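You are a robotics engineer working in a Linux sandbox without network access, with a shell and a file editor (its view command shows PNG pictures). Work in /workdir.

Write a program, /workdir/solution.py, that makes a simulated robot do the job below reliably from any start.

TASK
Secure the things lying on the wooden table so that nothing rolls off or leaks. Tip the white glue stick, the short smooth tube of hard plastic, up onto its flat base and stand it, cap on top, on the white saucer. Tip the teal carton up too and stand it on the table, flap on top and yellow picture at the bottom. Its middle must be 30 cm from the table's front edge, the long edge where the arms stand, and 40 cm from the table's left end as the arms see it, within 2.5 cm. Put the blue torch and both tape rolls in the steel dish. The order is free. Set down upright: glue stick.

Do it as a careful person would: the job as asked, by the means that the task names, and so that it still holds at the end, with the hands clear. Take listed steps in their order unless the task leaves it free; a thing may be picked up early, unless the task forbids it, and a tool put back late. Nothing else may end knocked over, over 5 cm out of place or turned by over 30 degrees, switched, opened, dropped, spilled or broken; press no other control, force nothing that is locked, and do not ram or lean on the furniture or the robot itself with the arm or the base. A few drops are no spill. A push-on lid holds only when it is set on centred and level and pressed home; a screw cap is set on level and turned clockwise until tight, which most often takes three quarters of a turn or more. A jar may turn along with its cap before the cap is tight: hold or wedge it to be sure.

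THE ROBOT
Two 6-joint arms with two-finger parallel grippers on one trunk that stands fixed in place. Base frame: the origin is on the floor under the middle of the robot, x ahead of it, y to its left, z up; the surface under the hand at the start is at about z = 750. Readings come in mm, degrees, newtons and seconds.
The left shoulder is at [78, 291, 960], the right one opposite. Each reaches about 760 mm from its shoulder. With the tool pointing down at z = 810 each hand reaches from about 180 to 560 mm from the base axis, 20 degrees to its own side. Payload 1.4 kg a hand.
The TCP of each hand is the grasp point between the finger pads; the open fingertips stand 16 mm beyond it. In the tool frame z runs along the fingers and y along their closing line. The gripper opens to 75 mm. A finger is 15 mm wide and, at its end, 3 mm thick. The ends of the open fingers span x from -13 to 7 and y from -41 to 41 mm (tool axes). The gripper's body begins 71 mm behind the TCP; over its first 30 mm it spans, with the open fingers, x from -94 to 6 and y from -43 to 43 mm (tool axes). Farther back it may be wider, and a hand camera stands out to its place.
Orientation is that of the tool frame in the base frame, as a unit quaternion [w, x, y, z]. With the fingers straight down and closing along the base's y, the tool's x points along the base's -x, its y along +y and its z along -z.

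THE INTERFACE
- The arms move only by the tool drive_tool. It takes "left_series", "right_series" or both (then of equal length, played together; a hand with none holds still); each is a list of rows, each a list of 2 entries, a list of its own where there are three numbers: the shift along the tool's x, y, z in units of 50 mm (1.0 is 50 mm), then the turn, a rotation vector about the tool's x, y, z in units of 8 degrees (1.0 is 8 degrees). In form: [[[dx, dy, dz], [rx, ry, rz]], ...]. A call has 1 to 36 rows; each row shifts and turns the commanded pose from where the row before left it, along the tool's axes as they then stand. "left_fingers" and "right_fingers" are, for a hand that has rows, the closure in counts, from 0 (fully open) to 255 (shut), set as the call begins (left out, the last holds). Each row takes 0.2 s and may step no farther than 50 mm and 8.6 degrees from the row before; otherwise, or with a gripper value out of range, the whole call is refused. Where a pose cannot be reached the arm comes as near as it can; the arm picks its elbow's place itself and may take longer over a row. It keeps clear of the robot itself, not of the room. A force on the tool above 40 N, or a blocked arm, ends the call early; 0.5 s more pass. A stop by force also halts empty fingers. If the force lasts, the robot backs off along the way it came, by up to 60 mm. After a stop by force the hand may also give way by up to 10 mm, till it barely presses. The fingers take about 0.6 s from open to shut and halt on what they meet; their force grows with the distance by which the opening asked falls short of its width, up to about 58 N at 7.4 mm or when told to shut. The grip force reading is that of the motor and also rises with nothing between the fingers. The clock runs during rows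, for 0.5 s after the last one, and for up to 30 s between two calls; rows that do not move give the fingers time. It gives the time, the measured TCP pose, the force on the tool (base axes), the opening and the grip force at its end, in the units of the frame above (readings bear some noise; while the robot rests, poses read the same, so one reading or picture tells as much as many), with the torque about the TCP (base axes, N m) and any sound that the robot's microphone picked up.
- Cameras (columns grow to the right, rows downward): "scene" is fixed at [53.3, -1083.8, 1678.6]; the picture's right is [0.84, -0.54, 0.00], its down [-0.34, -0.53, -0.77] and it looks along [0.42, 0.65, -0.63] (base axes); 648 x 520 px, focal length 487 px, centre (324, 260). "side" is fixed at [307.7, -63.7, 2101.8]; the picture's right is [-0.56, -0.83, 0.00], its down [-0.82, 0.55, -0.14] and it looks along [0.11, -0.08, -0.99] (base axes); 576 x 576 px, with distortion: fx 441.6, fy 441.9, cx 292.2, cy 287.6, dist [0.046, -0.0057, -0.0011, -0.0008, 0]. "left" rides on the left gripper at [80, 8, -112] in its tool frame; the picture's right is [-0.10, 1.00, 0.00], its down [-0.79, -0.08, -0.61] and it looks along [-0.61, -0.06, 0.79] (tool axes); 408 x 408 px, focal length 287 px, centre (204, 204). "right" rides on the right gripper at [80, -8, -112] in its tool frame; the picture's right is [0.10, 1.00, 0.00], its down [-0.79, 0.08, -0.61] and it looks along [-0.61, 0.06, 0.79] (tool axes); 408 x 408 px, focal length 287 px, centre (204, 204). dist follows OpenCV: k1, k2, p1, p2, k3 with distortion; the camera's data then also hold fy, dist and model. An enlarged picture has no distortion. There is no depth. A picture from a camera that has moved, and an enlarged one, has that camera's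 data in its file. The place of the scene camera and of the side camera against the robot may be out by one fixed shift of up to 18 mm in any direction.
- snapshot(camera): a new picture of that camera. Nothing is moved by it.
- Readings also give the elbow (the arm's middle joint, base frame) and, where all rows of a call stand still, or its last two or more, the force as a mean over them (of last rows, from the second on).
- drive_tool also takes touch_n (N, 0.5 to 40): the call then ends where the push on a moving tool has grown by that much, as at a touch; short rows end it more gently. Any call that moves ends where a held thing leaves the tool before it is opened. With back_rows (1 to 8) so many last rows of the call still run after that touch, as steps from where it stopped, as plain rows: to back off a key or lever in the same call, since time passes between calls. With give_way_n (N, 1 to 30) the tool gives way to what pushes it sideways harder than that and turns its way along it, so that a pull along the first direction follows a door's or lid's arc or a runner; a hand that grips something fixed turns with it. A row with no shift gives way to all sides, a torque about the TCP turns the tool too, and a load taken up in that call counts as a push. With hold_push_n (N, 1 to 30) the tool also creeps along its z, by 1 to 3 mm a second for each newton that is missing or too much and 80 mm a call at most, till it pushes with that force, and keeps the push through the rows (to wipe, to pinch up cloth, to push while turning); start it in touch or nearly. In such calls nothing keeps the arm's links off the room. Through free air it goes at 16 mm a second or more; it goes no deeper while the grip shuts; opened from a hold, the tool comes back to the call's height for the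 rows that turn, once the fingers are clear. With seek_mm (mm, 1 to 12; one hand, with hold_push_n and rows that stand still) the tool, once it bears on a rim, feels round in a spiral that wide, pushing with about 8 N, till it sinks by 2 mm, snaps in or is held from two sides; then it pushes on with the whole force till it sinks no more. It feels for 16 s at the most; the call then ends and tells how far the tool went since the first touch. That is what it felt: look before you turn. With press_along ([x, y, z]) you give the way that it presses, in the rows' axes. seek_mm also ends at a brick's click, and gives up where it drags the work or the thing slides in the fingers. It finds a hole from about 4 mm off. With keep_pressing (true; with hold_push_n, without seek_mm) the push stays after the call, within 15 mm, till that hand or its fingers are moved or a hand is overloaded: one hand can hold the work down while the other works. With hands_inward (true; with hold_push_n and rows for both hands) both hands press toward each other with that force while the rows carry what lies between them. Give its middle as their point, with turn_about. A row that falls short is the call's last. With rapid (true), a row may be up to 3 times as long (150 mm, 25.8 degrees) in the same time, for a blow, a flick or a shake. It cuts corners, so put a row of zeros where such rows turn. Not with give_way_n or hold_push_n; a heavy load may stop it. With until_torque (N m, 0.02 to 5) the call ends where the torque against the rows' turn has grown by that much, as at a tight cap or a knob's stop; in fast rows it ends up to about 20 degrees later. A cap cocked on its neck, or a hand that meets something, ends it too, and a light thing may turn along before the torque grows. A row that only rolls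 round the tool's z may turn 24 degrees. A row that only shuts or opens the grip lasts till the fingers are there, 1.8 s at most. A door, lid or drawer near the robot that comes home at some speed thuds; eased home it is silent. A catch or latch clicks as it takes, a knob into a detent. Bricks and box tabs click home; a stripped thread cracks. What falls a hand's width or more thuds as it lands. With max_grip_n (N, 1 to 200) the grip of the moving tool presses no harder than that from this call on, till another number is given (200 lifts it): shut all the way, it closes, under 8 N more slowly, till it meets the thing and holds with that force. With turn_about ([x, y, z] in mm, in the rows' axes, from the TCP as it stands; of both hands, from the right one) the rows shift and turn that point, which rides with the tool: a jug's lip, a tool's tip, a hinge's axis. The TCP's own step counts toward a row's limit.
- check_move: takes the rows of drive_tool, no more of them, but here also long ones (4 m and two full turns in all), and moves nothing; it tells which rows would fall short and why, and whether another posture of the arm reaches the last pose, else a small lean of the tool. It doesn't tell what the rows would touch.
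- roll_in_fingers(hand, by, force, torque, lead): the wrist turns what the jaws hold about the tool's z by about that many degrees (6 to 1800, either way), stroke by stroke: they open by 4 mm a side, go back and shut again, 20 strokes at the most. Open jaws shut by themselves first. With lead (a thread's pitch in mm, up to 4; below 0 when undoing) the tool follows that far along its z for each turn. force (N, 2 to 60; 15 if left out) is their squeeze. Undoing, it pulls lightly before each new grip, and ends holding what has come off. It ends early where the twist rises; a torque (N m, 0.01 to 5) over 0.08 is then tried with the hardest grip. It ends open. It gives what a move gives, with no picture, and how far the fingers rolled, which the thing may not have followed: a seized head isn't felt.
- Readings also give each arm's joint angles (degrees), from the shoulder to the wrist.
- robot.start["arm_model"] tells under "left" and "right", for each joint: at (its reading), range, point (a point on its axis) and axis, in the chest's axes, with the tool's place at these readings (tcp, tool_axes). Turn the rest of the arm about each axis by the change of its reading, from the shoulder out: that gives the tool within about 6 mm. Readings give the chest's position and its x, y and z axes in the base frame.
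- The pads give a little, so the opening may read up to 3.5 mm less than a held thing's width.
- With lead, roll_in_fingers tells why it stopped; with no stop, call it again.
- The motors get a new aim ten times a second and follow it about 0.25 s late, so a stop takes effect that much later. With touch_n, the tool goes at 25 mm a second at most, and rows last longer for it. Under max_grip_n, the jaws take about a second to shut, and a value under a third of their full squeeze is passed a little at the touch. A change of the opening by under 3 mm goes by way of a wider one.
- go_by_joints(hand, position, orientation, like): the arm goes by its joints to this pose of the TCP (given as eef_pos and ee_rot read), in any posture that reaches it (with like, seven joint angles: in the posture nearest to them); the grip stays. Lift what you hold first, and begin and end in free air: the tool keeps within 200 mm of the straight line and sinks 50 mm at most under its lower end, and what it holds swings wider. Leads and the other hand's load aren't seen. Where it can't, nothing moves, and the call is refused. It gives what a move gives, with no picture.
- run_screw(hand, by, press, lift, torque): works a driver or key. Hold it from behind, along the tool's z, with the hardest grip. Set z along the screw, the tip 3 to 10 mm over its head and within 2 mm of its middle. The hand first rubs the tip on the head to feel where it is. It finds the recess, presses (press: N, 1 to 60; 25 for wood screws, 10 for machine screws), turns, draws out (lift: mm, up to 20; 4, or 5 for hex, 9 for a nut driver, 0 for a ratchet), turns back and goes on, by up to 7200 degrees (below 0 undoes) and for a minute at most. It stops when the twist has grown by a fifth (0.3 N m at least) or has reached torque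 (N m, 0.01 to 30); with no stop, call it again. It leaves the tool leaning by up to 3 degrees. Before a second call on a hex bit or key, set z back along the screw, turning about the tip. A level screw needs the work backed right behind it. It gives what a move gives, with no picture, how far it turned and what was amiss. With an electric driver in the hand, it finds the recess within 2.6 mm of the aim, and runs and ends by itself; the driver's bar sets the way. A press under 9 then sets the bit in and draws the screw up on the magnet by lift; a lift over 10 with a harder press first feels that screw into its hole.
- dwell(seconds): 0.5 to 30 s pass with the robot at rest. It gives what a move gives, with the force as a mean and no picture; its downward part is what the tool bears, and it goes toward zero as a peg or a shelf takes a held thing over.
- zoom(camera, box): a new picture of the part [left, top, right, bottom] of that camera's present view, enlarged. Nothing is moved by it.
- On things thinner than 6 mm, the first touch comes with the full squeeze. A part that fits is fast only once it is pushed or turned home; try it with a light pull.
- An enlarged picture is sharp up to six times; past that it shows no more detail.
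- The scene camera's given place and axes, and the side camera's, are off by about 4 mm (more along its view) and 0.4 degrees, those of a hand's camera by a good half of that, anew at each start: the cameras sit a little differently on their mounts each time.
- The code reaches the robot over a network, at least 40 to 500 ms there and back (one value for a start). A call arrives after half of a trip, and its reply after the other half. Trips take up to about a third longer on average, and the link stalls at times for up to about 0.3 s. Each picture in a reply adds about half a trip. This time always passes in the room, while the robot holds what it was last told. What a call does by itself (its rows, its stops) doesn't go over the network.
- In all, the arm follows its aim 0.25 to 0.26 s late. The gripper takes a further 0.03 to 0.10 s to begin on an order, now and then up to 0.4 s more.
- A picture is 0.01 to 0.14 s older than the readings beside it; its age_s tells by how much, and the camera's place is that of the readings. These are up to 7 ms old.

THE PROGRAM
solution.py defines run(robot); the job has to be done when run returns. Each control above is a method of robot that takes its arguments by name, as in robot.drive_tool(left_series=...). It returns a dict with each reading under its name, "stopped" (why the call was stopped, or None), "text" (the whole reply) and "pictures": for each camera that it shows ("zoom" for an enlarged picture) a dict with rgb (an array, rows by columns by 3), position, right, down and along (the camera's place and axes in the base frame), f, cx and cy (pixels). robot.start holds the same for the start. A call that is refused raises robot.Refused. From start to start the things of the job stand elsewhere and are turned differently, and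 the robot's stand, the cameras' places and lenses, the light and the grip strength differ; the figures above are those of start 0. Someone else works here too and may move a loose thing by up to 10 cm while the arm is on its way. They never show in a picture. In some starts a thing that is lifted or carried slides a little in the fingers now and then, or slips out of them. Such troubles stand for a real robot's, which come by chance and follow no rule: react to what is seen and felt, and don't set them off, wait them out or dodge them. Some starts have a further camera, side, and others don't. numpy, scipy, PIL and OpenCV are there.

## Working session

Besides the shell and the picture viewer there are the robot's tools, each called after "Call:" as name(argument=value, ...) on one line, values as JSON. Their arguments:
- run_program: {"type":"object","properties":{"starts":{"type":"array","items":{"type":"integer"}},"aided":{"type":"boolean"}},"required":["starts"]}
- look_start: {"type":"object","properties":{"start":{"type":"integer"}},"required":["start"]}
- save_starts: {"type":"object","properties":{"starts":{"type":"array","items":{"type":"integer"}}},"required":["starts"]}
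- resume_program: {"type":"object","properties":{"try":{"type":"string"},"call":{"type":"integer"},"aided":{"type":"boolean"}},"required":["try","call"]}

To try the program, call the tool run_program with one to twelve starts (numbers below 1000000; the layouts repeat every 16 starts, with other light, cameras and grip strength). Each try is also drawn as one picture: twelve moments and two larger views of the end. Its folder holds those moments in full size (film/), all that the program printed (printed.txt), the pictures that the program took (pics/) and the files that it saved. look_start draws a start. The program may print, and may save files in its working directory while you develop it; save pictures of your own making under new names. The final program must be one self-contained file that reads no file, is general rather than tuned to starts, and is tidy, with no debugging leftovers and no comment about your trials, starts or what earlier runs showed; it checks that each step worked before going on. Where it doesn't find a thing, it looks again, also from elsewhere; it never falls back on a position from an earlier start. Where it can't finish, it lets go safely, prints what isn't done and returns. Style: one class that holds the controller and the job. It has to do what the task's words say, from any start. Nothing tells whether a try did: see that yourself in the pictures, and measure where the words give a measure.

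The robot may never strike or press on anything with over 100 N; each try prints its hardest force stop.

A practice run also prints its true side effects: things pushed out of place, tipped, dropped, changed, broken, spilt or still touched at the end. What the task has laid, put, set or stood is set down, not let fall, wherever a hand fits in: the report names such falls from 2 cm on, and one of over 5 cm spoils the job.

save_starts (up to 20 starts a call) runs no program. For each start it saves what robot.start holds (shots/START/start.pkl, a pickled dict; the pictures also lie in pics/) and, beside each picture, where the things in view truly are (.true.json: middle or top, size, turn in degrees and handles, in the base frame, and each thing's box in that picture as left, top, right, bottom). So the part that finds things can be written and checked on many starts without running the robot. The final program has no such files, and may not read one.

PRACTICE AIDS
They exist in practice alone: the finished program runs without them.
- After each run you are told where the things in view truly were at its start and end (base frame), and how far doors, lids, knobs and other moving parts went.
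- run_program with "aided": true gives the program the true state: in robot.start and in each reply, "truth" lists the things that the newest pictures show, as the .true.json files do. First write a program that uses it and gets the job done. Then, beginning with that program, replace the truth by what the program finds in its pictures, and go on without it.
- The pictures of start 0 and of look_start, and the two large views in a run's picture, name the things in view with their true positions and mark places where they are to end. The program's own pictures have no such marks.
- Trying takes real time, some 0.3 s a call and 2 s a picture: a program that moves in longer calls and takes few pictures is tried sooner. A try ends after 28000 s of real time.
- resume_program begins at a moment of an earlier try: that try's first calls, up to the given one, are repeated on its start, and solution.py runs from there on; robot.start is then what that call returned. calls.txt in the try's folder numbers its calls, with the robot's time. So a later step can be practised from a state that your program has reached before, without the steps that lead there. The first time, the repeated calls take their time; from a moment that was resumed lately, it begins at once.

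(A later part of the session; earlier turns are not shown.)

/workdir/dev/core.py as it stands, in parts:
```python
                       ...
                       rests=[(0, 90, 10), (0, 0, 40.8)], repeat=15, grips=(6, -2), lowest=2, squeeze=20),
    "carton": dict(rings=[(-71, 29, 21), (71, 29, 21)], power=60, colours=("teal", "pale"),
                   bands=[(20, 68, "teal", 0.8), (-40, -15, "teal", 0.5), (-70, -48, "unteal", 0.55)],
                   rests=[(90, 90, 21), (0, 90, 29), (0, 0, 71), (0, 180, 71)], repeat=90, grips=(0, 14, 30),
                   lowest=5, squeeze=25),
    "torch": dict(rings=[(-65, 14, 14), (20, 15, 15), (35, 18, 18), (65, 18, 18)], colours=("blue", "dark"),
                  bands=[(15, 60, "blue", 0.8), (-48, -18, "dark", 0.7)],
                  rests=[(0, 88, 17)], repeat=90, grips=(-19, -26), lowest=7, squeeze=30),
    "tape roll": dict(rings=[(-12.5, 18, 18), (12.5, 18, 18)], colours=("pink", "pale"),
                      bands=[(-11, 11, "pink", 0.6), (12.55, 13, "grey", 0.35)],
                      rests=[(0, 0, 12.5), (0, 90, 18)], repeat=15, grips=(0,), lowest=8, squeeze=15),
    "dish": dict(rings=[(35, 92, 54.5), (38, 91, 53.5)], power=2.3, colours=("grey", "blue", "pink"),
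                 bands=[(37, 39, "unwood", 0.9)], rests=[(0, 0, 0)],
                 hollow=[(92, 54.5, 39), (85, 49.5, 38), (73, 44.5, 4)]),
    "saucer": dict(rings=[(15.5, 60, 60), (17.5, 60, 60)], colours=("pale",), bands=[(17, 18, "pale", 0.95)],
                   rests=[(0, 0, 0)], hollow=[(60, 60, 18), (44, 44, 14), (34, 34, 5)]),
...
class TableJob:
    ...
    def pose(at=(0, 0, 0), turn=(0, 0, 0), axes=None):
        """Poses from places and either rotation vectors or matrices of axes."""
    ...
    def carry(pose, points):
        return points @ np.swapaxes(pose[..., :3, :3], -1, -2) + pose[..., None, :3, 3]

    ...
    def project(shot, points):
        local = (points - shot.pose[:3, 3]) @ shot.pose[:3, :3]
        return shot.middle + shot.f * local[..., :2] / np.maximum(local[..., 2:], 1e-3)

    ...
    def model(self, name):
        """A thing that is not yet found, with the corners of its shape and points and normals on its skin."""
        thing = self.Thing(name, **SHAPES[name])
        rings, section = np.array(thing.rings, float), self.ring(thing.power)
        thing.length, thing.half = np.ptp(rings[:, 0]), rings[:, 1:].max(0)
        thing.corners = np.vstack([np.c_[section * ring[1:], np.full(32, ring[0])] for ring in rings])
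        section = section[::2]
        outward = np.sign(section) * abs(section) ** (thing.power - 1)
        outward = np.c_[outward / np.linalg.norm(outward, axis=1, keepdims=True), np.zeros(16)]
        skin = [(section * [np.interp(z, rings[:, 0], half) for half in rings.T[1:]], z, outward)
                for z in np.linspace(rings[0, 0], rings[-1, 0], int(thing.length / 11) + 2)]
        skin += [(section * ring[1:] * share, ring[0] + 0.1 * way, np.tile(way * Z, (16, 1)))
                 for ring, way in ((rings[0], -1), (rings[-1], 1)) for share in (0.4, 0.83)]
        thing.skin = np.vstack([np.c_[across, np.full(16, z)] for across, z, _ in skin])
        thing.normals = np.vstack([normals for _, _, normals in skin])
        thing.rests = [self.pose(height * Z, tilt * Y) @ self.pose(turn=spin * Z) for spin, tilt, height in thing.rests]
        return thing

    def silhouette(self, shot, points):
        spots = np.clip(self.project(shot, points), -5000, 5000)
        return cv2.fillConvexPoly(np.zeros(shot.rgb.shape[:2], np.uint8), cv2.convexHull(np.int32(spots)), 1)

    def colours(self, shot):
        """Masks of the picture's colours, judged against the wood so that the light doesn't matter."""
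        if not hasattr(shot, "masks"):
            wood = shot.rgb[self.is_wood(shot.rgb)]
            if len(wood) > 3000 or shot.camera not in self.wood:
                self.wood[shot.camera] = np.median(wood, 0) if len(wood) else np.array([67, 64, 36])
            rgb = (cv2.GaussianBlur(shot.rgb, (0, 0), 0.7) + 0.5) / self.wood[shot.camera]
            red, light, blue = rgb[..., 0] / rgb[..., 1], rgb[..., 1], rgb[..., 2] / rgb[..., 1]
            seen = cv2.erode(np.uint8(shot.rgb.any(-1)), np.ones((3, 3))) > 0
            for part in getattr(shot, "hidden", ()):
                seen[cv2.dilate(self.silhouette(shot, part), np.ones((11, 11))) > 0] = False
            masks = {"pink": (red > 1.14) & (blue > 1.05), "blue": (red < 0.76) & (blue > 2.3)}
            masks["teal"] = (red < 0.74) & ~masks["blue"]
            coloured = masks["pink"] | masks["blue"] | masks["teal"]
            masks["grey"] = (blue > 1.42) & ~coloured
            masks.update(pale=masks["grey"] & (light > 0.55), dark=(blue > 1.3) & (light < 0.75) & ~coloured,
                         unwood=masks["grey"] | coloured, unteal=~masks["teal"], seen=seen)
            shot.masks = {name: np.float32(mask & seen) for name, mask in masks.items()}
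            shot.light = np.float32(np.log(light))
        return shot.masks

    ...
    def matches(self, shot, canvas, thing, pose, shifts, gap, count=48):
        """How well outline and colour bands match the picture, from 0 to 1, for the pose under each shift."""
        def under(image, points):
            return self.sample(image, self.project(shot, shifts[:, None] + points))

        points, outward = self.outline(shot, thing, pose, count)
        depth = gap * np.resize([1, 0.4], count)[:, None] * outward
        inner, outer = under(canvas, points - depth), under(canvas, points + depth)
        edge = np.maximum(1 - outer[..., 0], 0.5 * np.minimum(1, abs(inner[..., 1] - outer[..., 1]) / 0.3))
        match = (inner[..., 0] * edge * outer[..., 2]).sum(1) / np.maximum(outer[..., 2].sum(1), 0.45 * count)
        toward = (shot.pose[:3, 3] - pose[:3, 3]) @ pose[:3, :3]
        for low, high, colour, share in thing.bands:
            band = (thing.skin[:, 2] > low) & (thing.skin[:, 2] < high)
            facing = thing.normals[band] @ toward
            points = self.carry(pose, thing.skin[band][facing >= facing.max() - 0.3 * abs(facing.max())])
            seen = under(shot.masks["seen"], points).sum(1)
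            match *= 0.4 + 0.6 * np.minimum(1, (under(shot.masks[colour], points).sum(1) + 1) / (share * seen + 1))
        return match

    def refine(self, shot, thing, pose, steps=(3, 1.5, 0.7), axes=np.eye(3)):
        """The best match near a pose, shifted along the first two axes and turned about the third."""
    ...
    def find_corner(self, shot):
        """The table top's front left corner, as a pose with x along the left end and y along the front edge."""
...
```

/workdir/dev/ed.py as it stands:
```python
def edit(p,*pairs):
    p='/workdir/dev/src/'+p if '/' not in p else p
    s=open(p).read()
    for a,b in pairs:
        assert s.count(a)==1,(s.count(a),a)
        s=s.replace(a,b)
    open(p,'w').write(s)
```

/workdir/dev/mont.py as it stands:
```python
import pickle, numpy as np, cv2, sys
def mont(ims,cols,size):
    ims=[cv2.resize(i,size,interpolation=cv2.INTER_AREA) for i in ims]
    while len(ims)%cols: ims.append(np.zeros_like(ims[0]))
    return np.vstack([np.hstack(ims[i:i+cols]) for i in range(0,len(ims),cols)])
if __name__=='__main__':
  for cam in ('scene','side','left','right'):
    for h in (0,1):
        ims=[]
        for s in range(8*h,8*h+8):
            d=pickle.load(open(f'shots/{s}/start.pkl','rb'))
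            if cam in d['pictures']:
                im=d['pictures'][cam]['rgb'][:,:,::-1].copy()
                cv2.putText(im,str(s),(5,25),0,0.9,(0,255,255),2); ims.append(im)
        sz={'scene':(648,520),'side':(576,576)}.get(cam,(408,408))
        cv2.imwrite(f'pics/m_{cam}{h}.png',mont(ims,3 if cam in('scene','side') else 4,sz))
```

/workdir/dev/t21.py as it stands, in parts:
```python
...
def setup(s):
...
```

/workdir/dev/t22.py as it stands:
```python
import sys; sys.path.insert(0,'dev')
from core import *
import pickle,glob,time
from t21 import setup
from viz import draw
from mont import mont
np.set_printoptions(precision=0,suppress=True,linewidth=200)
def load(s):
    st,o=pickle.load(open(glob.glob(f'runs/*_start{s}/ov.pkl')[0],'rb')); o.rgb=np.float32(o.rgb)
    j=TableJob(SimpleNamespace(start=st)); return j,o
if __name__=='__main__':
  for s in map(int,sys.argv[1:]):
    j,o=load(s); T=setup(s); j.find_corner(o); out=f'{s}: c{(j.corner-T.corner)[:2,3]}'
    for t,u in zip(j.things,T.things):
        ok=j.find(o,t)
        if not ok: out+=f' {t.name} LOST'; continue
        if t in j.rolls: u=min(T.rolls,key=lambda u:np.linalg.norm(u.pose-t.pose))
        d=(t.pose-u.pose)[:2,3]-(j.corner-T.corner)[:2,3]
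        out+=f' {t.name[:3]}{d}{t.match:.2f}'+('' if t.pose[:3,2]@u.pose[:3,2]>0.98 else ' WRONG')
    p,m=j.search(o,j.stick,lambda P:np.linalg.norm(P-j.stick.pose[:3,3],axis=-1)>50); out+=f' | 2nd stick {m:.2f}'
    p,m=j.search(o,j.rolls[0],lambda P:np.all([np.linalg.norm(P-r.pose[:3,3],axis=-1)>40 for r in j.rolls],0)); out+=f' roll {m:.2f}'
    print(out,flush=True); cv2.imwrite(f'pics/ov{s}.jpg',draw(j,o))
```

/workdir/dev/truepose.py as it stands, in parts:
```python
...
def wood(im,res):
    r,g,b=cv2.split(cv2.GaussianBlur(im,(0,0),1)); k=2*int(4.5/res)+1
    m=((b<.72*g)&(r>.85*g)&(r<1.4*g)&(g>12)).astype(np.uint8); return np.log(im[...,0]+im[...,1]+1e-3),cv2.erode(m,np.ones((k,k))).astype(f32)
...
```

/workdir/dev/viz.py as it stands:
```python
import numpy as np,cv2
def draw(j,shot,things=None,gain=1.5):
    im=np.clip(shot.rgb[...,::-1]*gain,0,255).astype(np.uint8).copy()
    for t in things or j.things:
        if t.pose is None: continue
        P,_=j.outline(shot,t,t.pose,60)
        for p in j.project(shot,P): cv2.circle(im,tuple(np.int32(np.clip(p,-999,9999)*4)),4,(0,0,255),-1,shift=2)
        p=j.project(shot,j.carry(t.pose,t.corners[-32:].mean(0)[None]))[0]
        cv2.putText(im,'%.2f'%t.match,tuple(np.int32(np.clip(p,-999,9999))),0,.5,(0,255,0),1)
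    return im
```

View /workdir/pics/t.png

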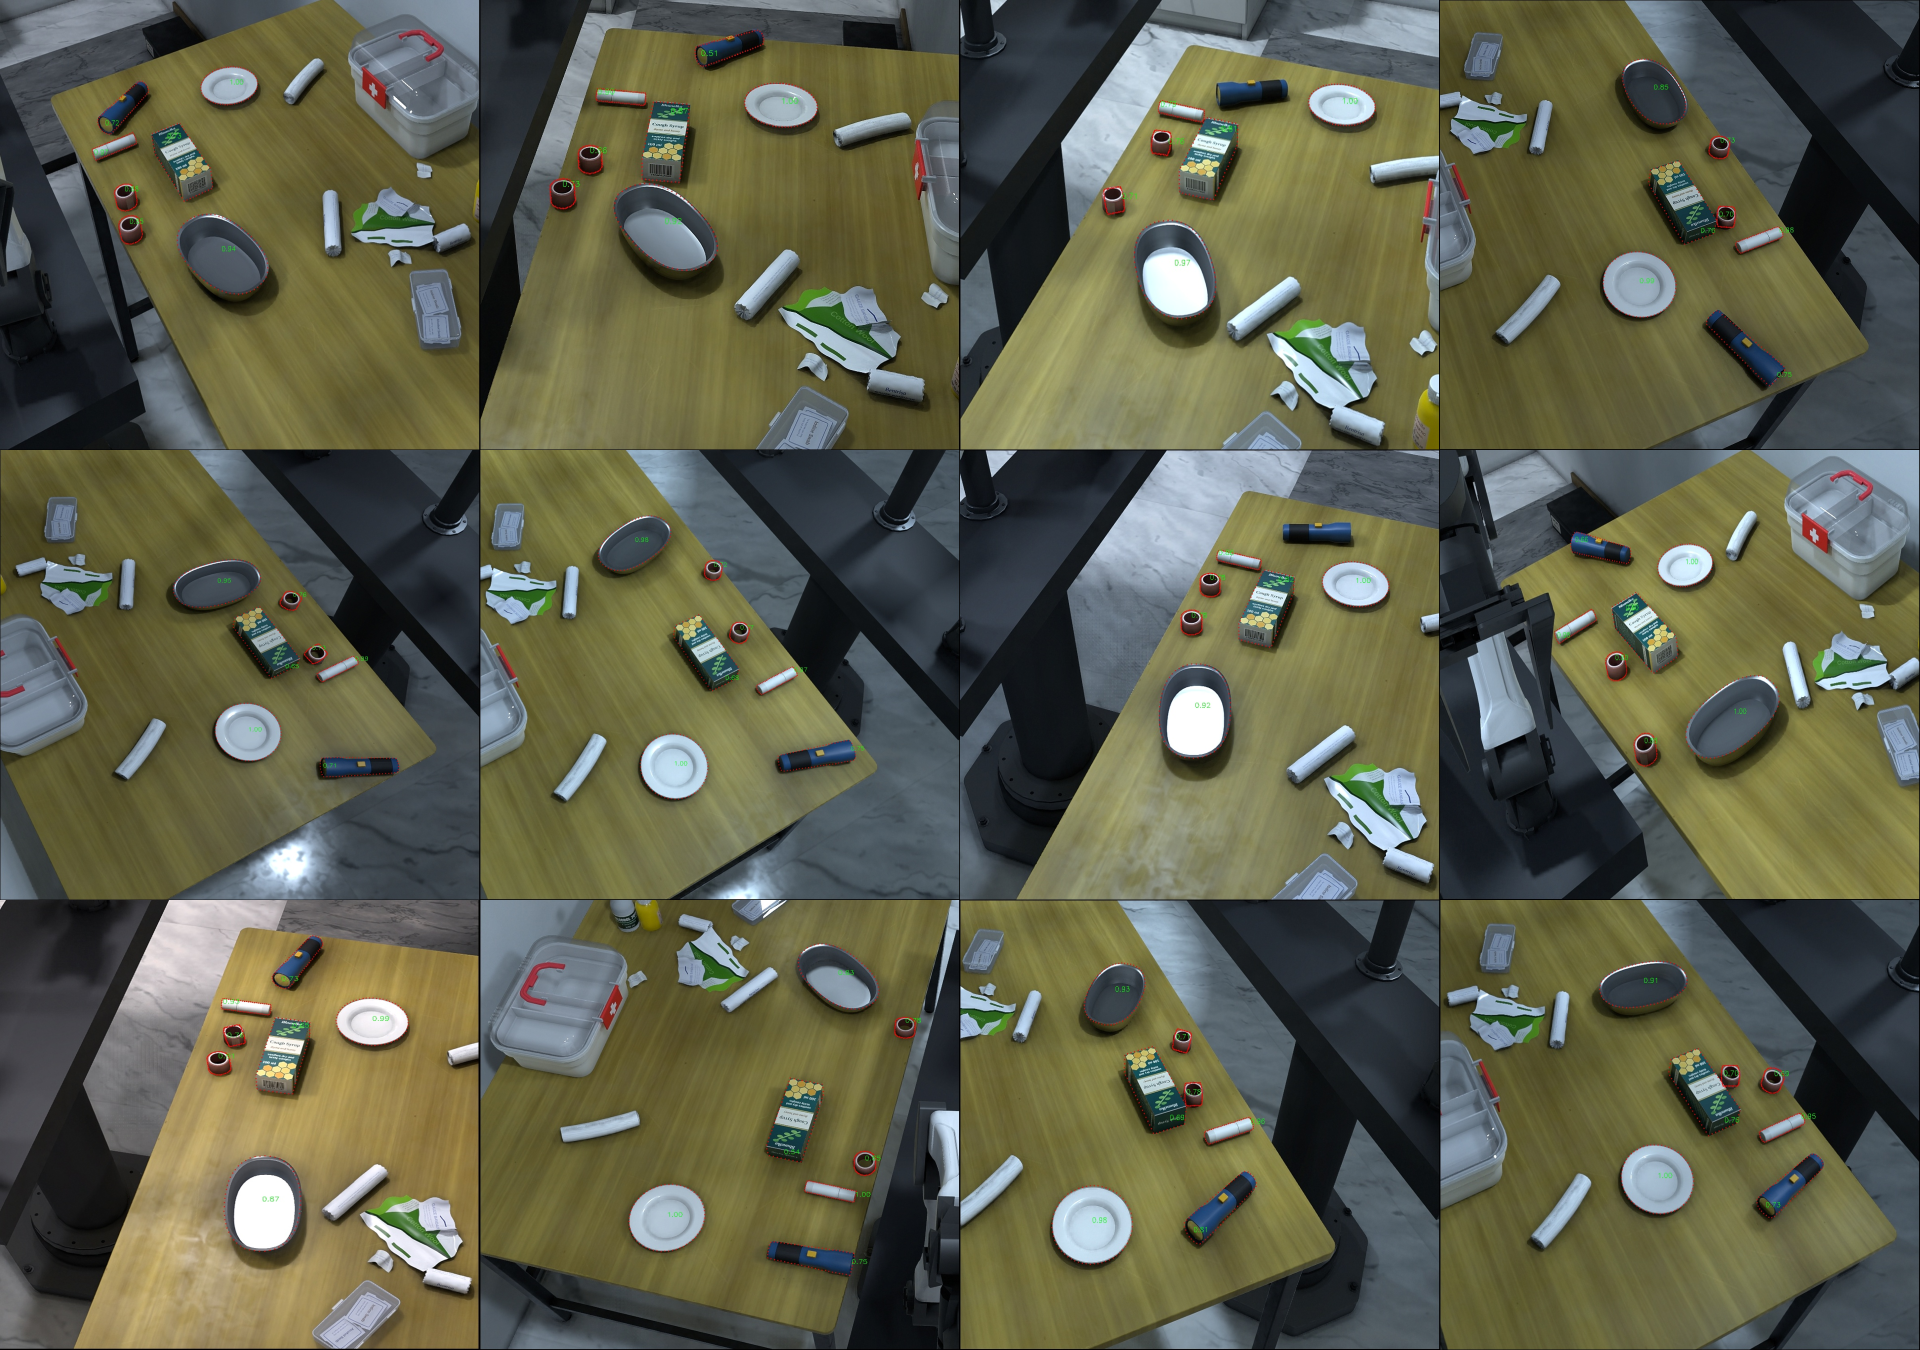

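```bash
cd /workdir; cat > dev/t23.py <<'E'
import sys; sys.path.insert(0,'dev')
from t22 import *
rows=[]
for s in map(int,sys.argv[1:]):
    j,o=load(s); T=setup(s); j.find_corner(o); M=j.colours(o); off=(j.corner-T.corner)[:3,3]+[5,0,0]
    col=np.zeros_like(o.rgb,np.uint8)
    for n,c in (('grey',(110,110,110)),('pale',(255,255,255)),('dark',(90,0,90)),('pink',(120,120,255)),('blue',(255,60,0)),('teal',(160,160,0))): col[M[n]>0]=c
    im=np.uint8(255*np.clip(o.rgb[...,::-1]/200,0,1)**.7); row=[]
    for t,r in ((T.torch,75),(T.carton,95),(T.rolls[0],32)):
        c=j.project(o,t.pose[None,:3,3]+off)[0]; k=r*o.f/np.linalg.norm(o.pose[:3,3]-t.pose[:3,3])
        for I in(im,col): row.append(cv2.resize(cv2.getRectSubPix(I,(int(2*k),)*2,tuple(map(float,c))),(300,300),interpolation=cv2.INTER_CUBIC))
    rows.append(np.hstack(row)); print(s,j.wood)
cv2.imwrite('pics/t.png',np.vstack(rows))
E
python3 dev/t23.py 2 7 10 9
```

```text
2 {'scene': array([88., 86., 53.], dtype=float32)}
7 {'scene': array([84., 83., 53.], dtype=float32)}
10 {'scene': array([68., 64., 35.], dtype=float32)}
9 {'scene': array([105.,  91.,  54.], dtype=float32)}
```

View /workdir/pics/t.png

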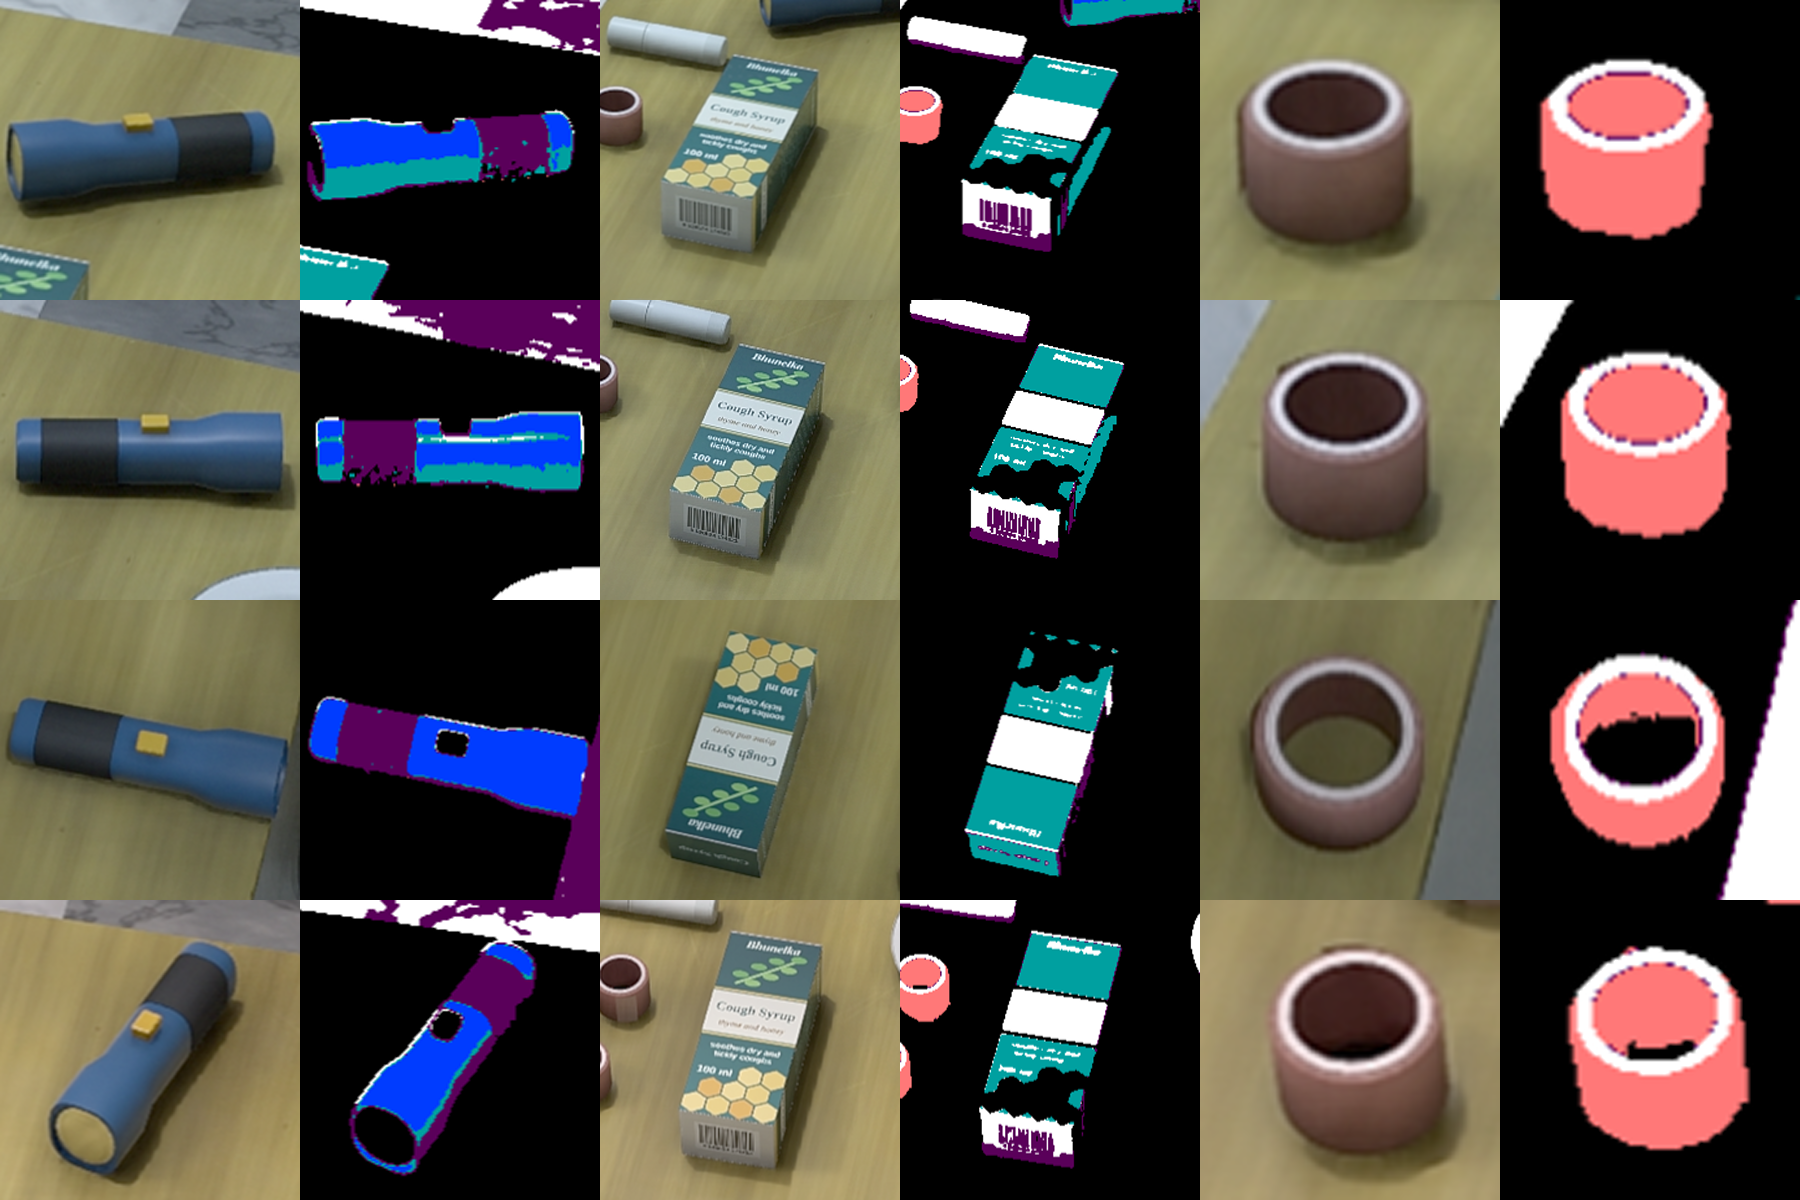

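```bash
cd /workdir; cat > dev/t24.py <<'E'
import sys; sys.path.insert(0,'dev')
from t22 import *
import matplotlib; matplotlib.use('Agg'); import matplotlib.pyplot as plt
fig,ax=plt.subplots(3,4,figsize=(19,13))
for a,s in zip(ax.ravel(),(0,1,2,3,4,6,7,8,9,10,11,12)):
    j,o=load(s); T=setup(s); j.find_corner(o); M=j.colours(o); off=(j.corner-T.corner)[:3,3]+[5,0,0]
    L=np.log((cv2.GaussianBlur(o.rgb,(0,0),.7)+.5)/j.wood['scene']); uv=np.stack([L[...,0]-L[...,1],L[...,2]-L[...,1]],-1)
    allm=np.zeros(uv.shape[:2],np.uint8); P=[]
    for t,u,c in zip(j.things,T.things,('gray','c','g','b','k','r','r')):
        p,m=j.refine(o,t,j.pose(off)@u.pose); S=j.silhouette(o,j.carry(p,t.corners)); allm|=S
        q=uv[cv2.erode(S,np.ones((5,5)))>0]; q=q[np.random.permutation(len(q))[:900]]; P.append((q,c))
    ring=(cv2.dilate(allm,np.ones((41,41)))>0)&(cv2.dilate(allm,np.ones((13,13)))==0); q=uv[ring]; P.append((q[np.random.permutation(len(q))[:2500]],'orange'))
    for q,c in P: a.plot(*q.T,'.',color=c,ms=2,alpha=.5)
    a.set_xlim(-1.2,.8); a.set_ylim(-.5,1.6); a.grid(); a.set_title(f'{s} {j.wood["scene"]}')
plt.tight_layout(); plt.savefig('pics/t.png',dpi=90)
E
python3 dev/t24.py
```

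```text
Traceback (most recent call last):
  File "/workdir/dev/t24.py", line 3, in <module>
    import matplotlib; matplotlib.use('Agg'); import matplotlib.pyplot as plt
    ^^^^^^^^^^^^^^^^^
ModuleNotFoundError: No module named 'matplotlib'
```

View /workdir/pics/t.png

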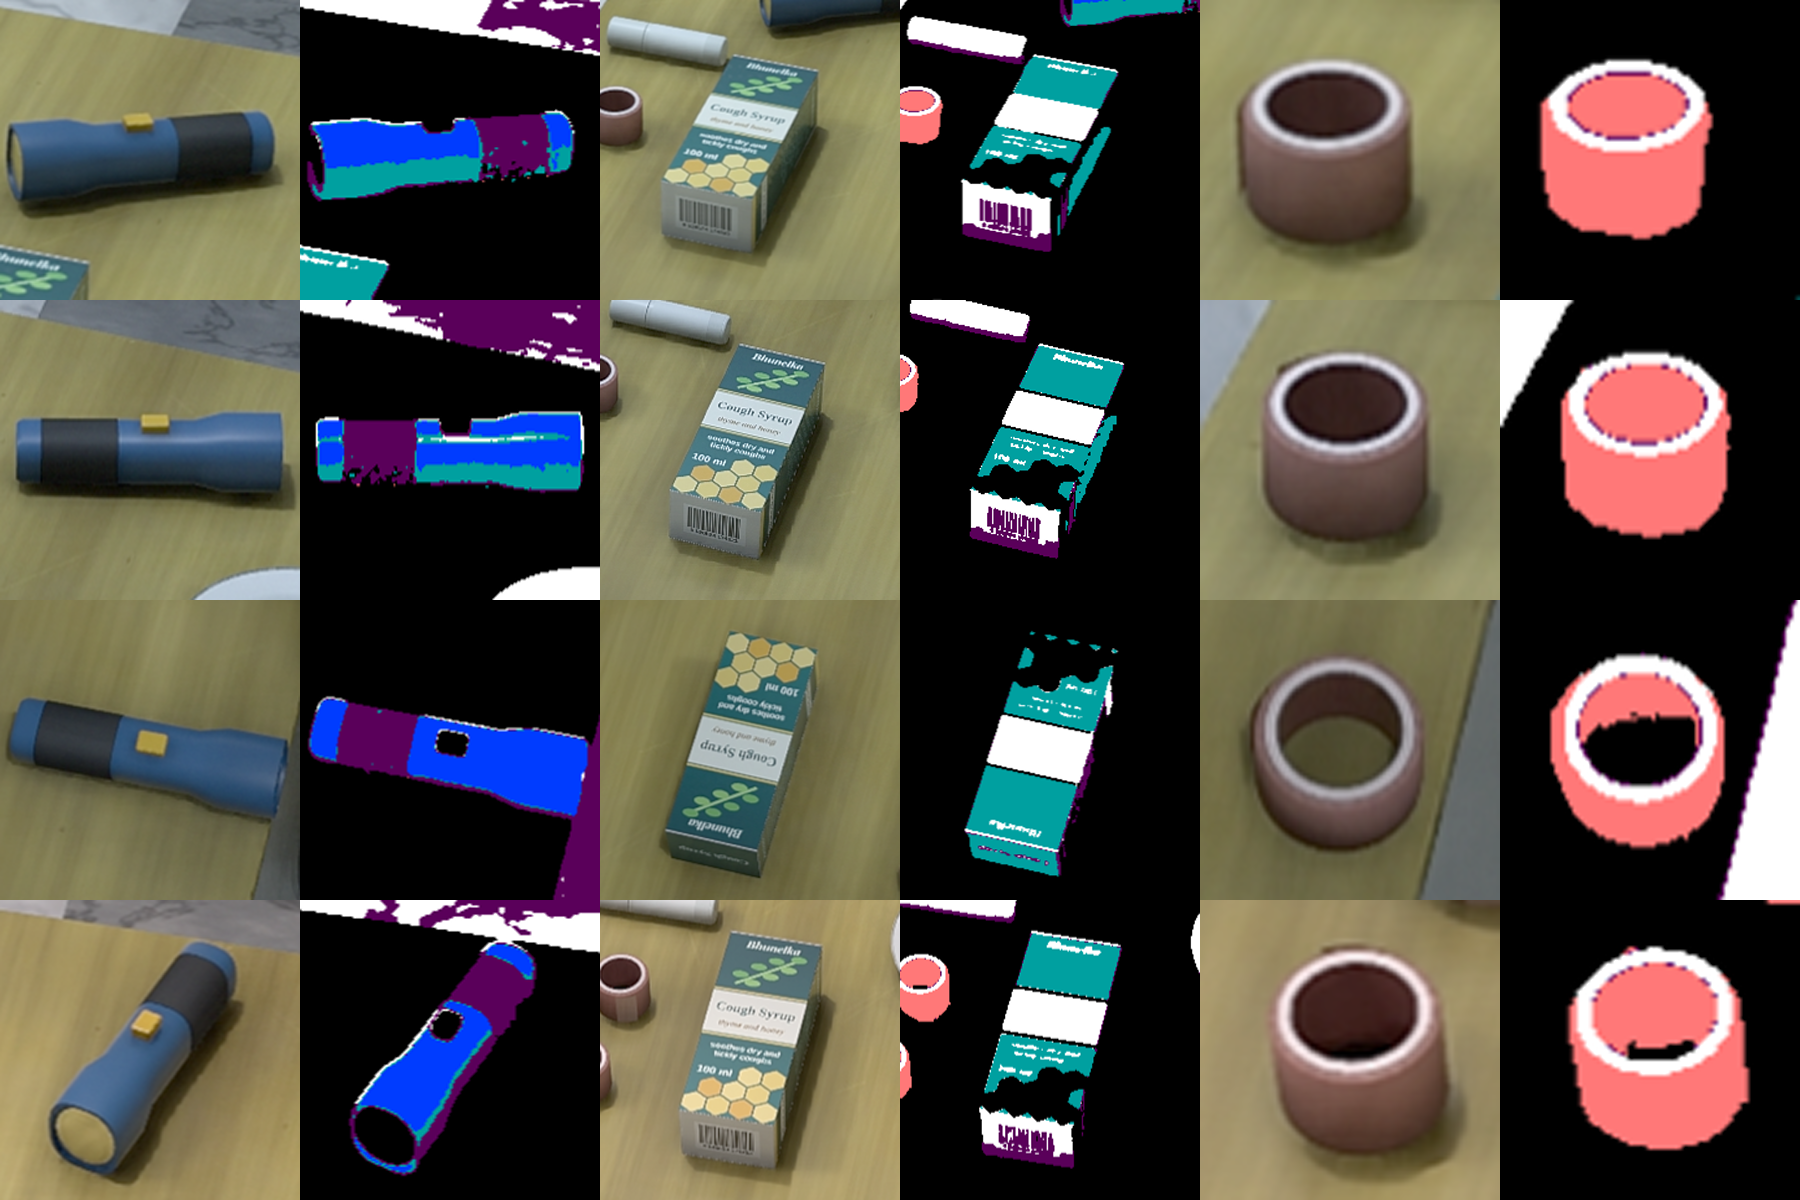

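```bash
cd /workdir; cat > dev/t24.py <<'E'
import sys; sys.path.insert(0,'dev')
from t22 import *
ims=[]
def plot(P,title):
    im=np.full((420,400,3),255,np.uint8); xy=lambda q:np.int32(np.c_[(q[:,0]+1.2)*200,(1.6-q[:,1])*200])
    for g in np.arange(-1,1.6,.5):
        cv2.line(im,(int((g+1.2)*200),0),(int((g+1.2)*200),420),(200,200,200)); cv2.line(im,(0,int((1.6-g)*200)),(400,int((1.6-g)*200)),(200,200,200))
    for q,c in P:
        p=xy(q); p=p[(p>=0).all(1)&(p<[400,420]).all(1)]; im[p[:,1],p[:,0]]=c
    cv2.putText(im,title,(4,16),0,.5,(0,0,0)); return im
for s in (0,1,2,3,4,6,7,8,9,10,11,12):
    j,o=load(s); T=setup(s); j.find_corner(o); M=j.colours(o); off=(j.corner-T.corner)[:3,3]+[5,0,0]
    L=np.log((cv2.GaussianBlur(o.rgb,(0,0),.7)+.5)/j.wood['scene']); uv=np.stack([L[...,0]-L[...,1],L[...,2]-L[...,1]],-1)
    allm=np.zeros(uv.shape[:2],np.uint8); P=[]
    for t,u,c in zip(j.things,T.things,((128,128,128),(255,255,0),(0,160,0),(255,0,0),(0,0,0),(0,0,255),(0,0,255))):
        p,m=j.refine(o,t,j.pose(off)@u.pose); S=j.silhouette(o,j.carry(p,t.corners)); allm|=S
        q=uv[cv2.erode(S,np.ones((5,5)))>0]; q=q[np.random.permutation(len(q))[:3000]]; P.append((q,c))
    ring=(cv2.dilate(allm,np.ones((41,41)))>0)&(cv2.dilate(allm,np.ones((13,13)))==0); q=uv[ring]; P.append((q[np.random.permutation(len(q))[:6000]],(0,160,255)))
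    ims.append(plot(P,f'{s} {j.wood["scene"]}'))
cv2.imwrite('pics/t.png',mont(ims,4,(400,420)))
E
python3 dev/t24.py
```

```text
(no output)
```

View /workdir/pics/t.png

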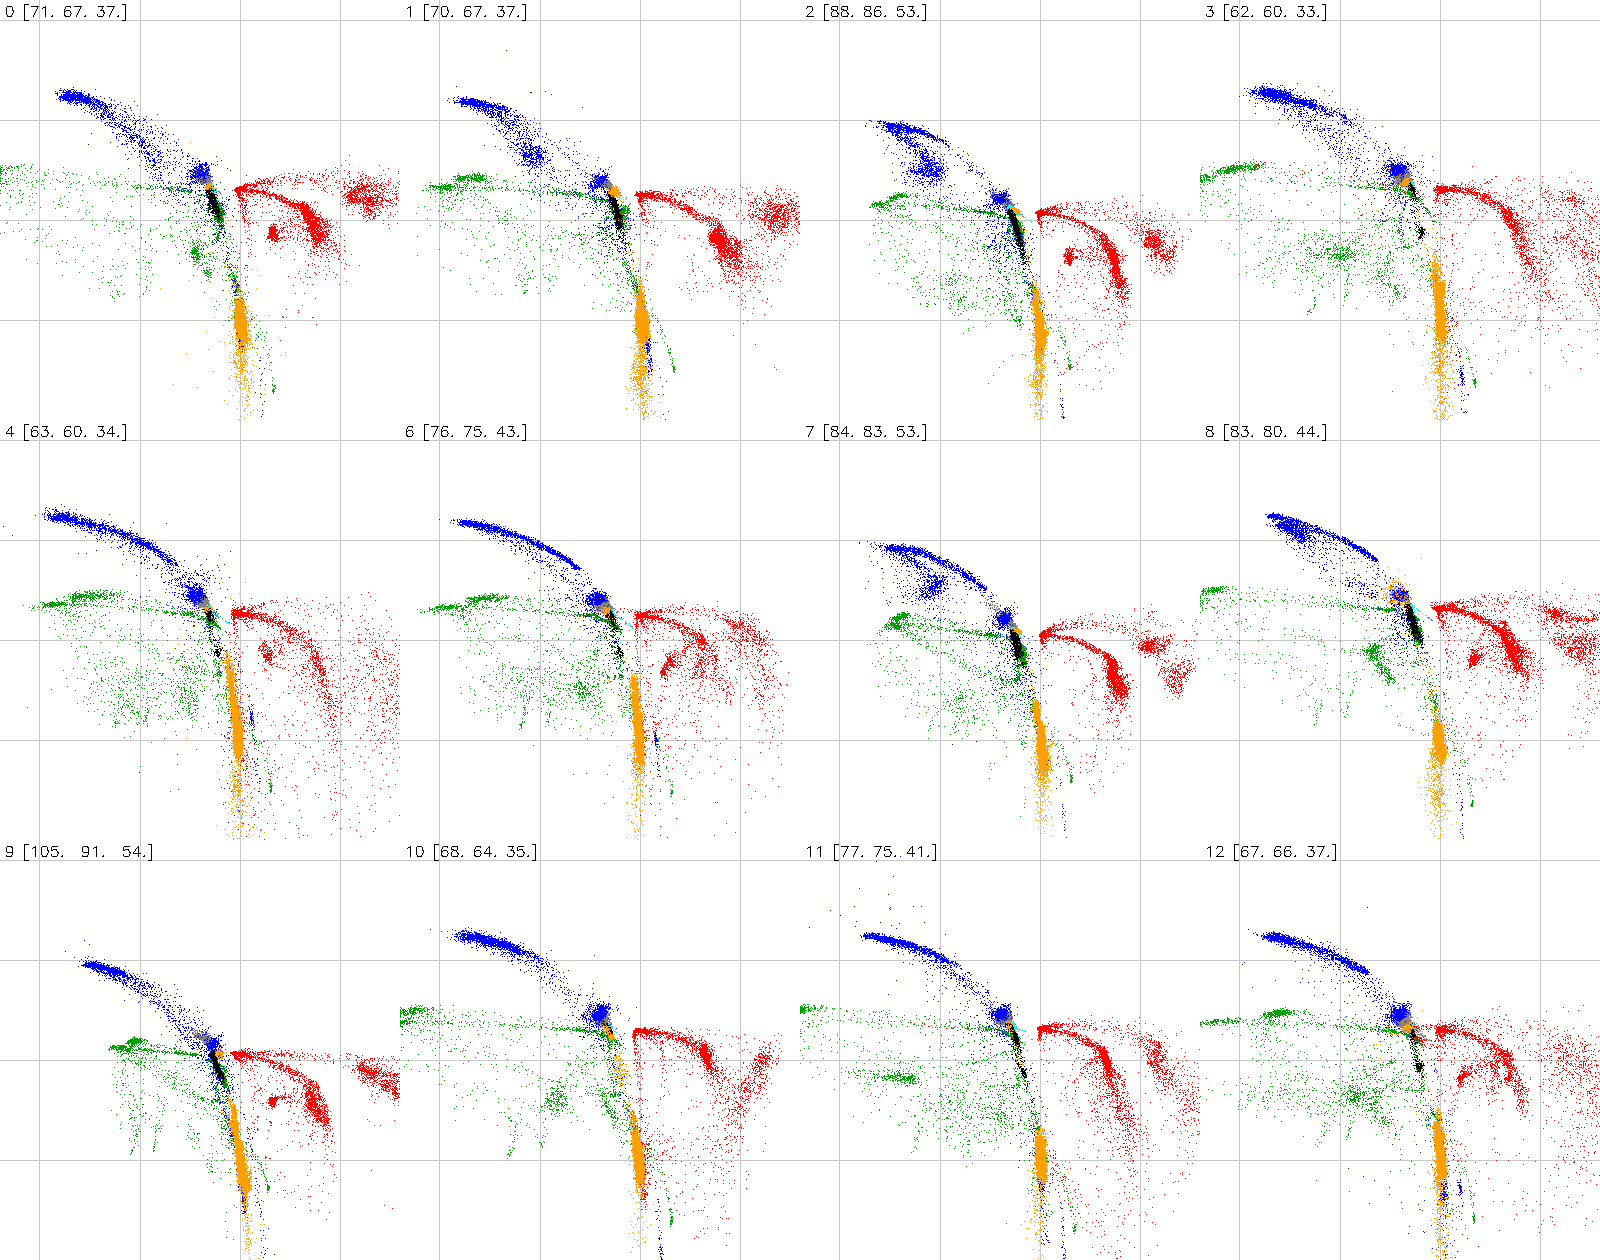

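```bash
cd /workdir/dev; python3 - <<'E'
from ed import edit
edit('50_things.py',
("""            red, light, blue = rgb[..., 0] / rgb[..., 1], rgb[..., 1], rgb[..., 2] / rgb[..., 1]
""","""            red, light, blue = np.log(rgb[..., 0] / rgb[..., 1]), rgb[..., 1], np.log(rgb[..., 2] / rgb[..., 1])
            warmth = red + 0.22 * blue
"""),
("""{"pink": (red > 1.14) & (blue > 1.05), "blue": (red < 0.76) & (blue > 2.3)}
            masks["teal"] = (red < 0.74) & ~masks["blue"]
""","""{"pink": (warmth > 0.19) & (blue > 0.05), "blue": (warmth < -0.16) & (blue > 0.55 - 0.3 * red)}
            masks["teal"] = (warmth < -0.11) & ~masks["blue"]
"""),
("(blue > 1.42) & ~coloured","(blue > 0.35) & ~coloured"),
("dark=(blue > 1.3) & (light < 0.75) & ~coloured","dark=(blue > 0.26) & (light < 0.75) & ~masks[\"blue\"] & ~masks[\"pink\"]"),
("""ring[0] + 0.1 * way, np.tile""","""ring[0] + share * way / 5, np.tile"""),
("""            facing = thing.normals[band] @ toward
""","""            facing = thing.normals[band] @ toward / np.linalg.norm(toward)
            if facing.max() < 0.2:
                continue
"""),
("facing >= facing.max() - 0.3 * abs(facing.max())","facing >= 0.7 * facing.max()"))
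edit('00_head.py',
("""colours=("teal", "pale"),
                   bands=[(20, 68, "teal", 0.8), (-40, -15, "teal", 0.5), (-70, -48, "unteal", 0.55)],""",
"""colours=("teal", "grey"),
                   bands=[(20, 68, "teal", 0.7), (-40, -15, "teal", 0.5), (-70, -48, "unteal", 0.3),
                          (71.01, 72, "teal", 0.4), (-72, -71.01, "unteal", 0.7)],"""),
("""colours=("blue", "dark"),
                  bands=[(15, 60, "blue", 0.8)""","""colours=("blue", "teal", "dark"),
                  bands=[(15, 60, "blue", 0.6)"""),
("""[(-11, 11, "pink", 0.6), (12.55, 13, "grey", 0.35)]""","""[(-11, 11, "pink", 0.85), (12.6, 13, "grey", 0.7), (-13, -12.6, "grey", 0.7)]"""),
("bands=[(37, 39, \"unwood\", 0.9)]","bands=[(38.01, 39, \"unwood\", 0.9)]"),
("bands=[(17, 18, \"pale\", 0.95)]","bands=[(17.51, 18, \"pale\", 0.9)]"))
E
cat src/*.py > core.py; cd ..; python3 dev/t22.py 0 1 2 3 4 6 > /tmp/a.txt 2>&1 & python3 dev/t22.py 7 8 9 10 11 12 > /tmp/b.txt 2>&1; wait; cat /tmp/a.txt /tmp/b.txt
```

```text
0: c[-3. -9.] dis[-1. -2.]0.94 sau[-1. -6.]1.00 car[ 0. -2.]0.89 tor[-2. -4.]0.81 glu[1. 1.]0.97 tap[-1. -2.]0.93 tap[-1. -2.]0.86 | 2nd stick 0.45 roll 0.29
1: c[-23.  -0.] dis[ 8. -4.]0.91 sau[ 8. -4.]1.00 car[ 6. -2.]0.81 tor[ 5. -0.]0.65 glu[4. 2.]0.90 tap[ 6. -3.]0.87 tap[ 6. -3.]0.73 | 2nd stick 0.51 roll 0.44
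2: c[-6. -1.] dis[-1. -3.]0.97 sau[ 2. -7.]1.00 car[ 0. -2.]0.76 tor[ 1. -4.]0.75 glu[0. 1.]0.80 tap[ 4. -8.]0.83 WRONG tap[ 1. -3.]0.83 | 2nd stick 0.40 roll 0.52
3: c[-24.   6.] dis[ 3. -7.]0.84 sau[ 6. -1.]0.99 car[ 3. -1.]0.67 tor[ 6. -0.]0.79 glu[ 2. -2.]0.98 tap[ 1. -5.]0.73 tap[ 4. -2.]0.66 | 2nd stick 0.58 roll 0.41
4: c[-20.   7.] dis[7. 0.]0.95 sau[7. 1.]1.00 car[6. 0.]0.66 tor[7. 1.]0.74 glu[5. 0.]0.99 tap[7. 0.]0.82 tap[7. 0.]0.91 | 2nd stick 0.62 roll 0.37
6: c[10. -8.] dis[3. 3.]0.98 sau[3. 1.]1.00 car[3. 1.]0.64 tor[ 5. -0.]0.86 glu[3. 2.]0.97 tap[5. 2.]0.80 tap[2. 1.]0.73 | 2nd stick 0.64 roll 0.00
7: c[-13.  -0.] dis[3. 1.]0.92 sau[ 4. -4.]1.00 car[4. 1.]0.78 tor[ 5. -2.]0.80 glu[3. 3.]0.86 tap[ 6. -4.]0.83 WRONG tap[4. 1.]0.84 | 2nd stick 0.47 roll 0.15
8: c[-10. -10.] dis[-4.  1.]1.00 sau[-8. -4.]1.00 car[-4. -0.]0.94 tor[-7. -3.]0.75 glu[-4. -0.]0.98 tap[-3.  1.]0.88 tap[-5. -2.]0.83 | 2nd stick 0.34 roll 0.00
9: c[-1. -1.] dis[7. 2.]0.87 sau[ 5. -1.]0.99 car[6. 2.]0.83 tor[ 4. -2.]0.82 glu[5. 1.]0.93 tap[ 9. -4.]0.81 WRONG tap[ 9. -4.]0.78 WRONG | 2nd stick 0.47 roll 0.00
10: c[ 10. -11.] dis[9. 1.]0.83 sau[5. 5.]1.00 car[9. 2.]0.64 tor[6. 2.]0.82 glu[6. 2.]1.00 tap[7. 1.]0.85 tap[9. 3.]0.68 WRONG | 2nd stick 0.65 roll 0.45
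11: c[22.  9.] dis[4. 9.]0.93 sau[1. 4.]0.98 car[3. 5.]0.68 tor[4. 3.]0.88 glu[4. 4.]0.96 tap[7. 9.]0.81 WRONG tap[ 5. 12.]0.76 WRONG | 2nd stick 0.57 roll 0.00
12: c[-24.   9.] dis[ 6. -1.]0.91 sau[8. 2.]1.00 car[6. 0.]0.68 tor[7. 1.]0.84 glu[ 3. -0.]0.95 tap[ 6. -0.]0.71 tap[ 3. -2.]0.72 | 2nd stick 0.73 roll 0.32
```

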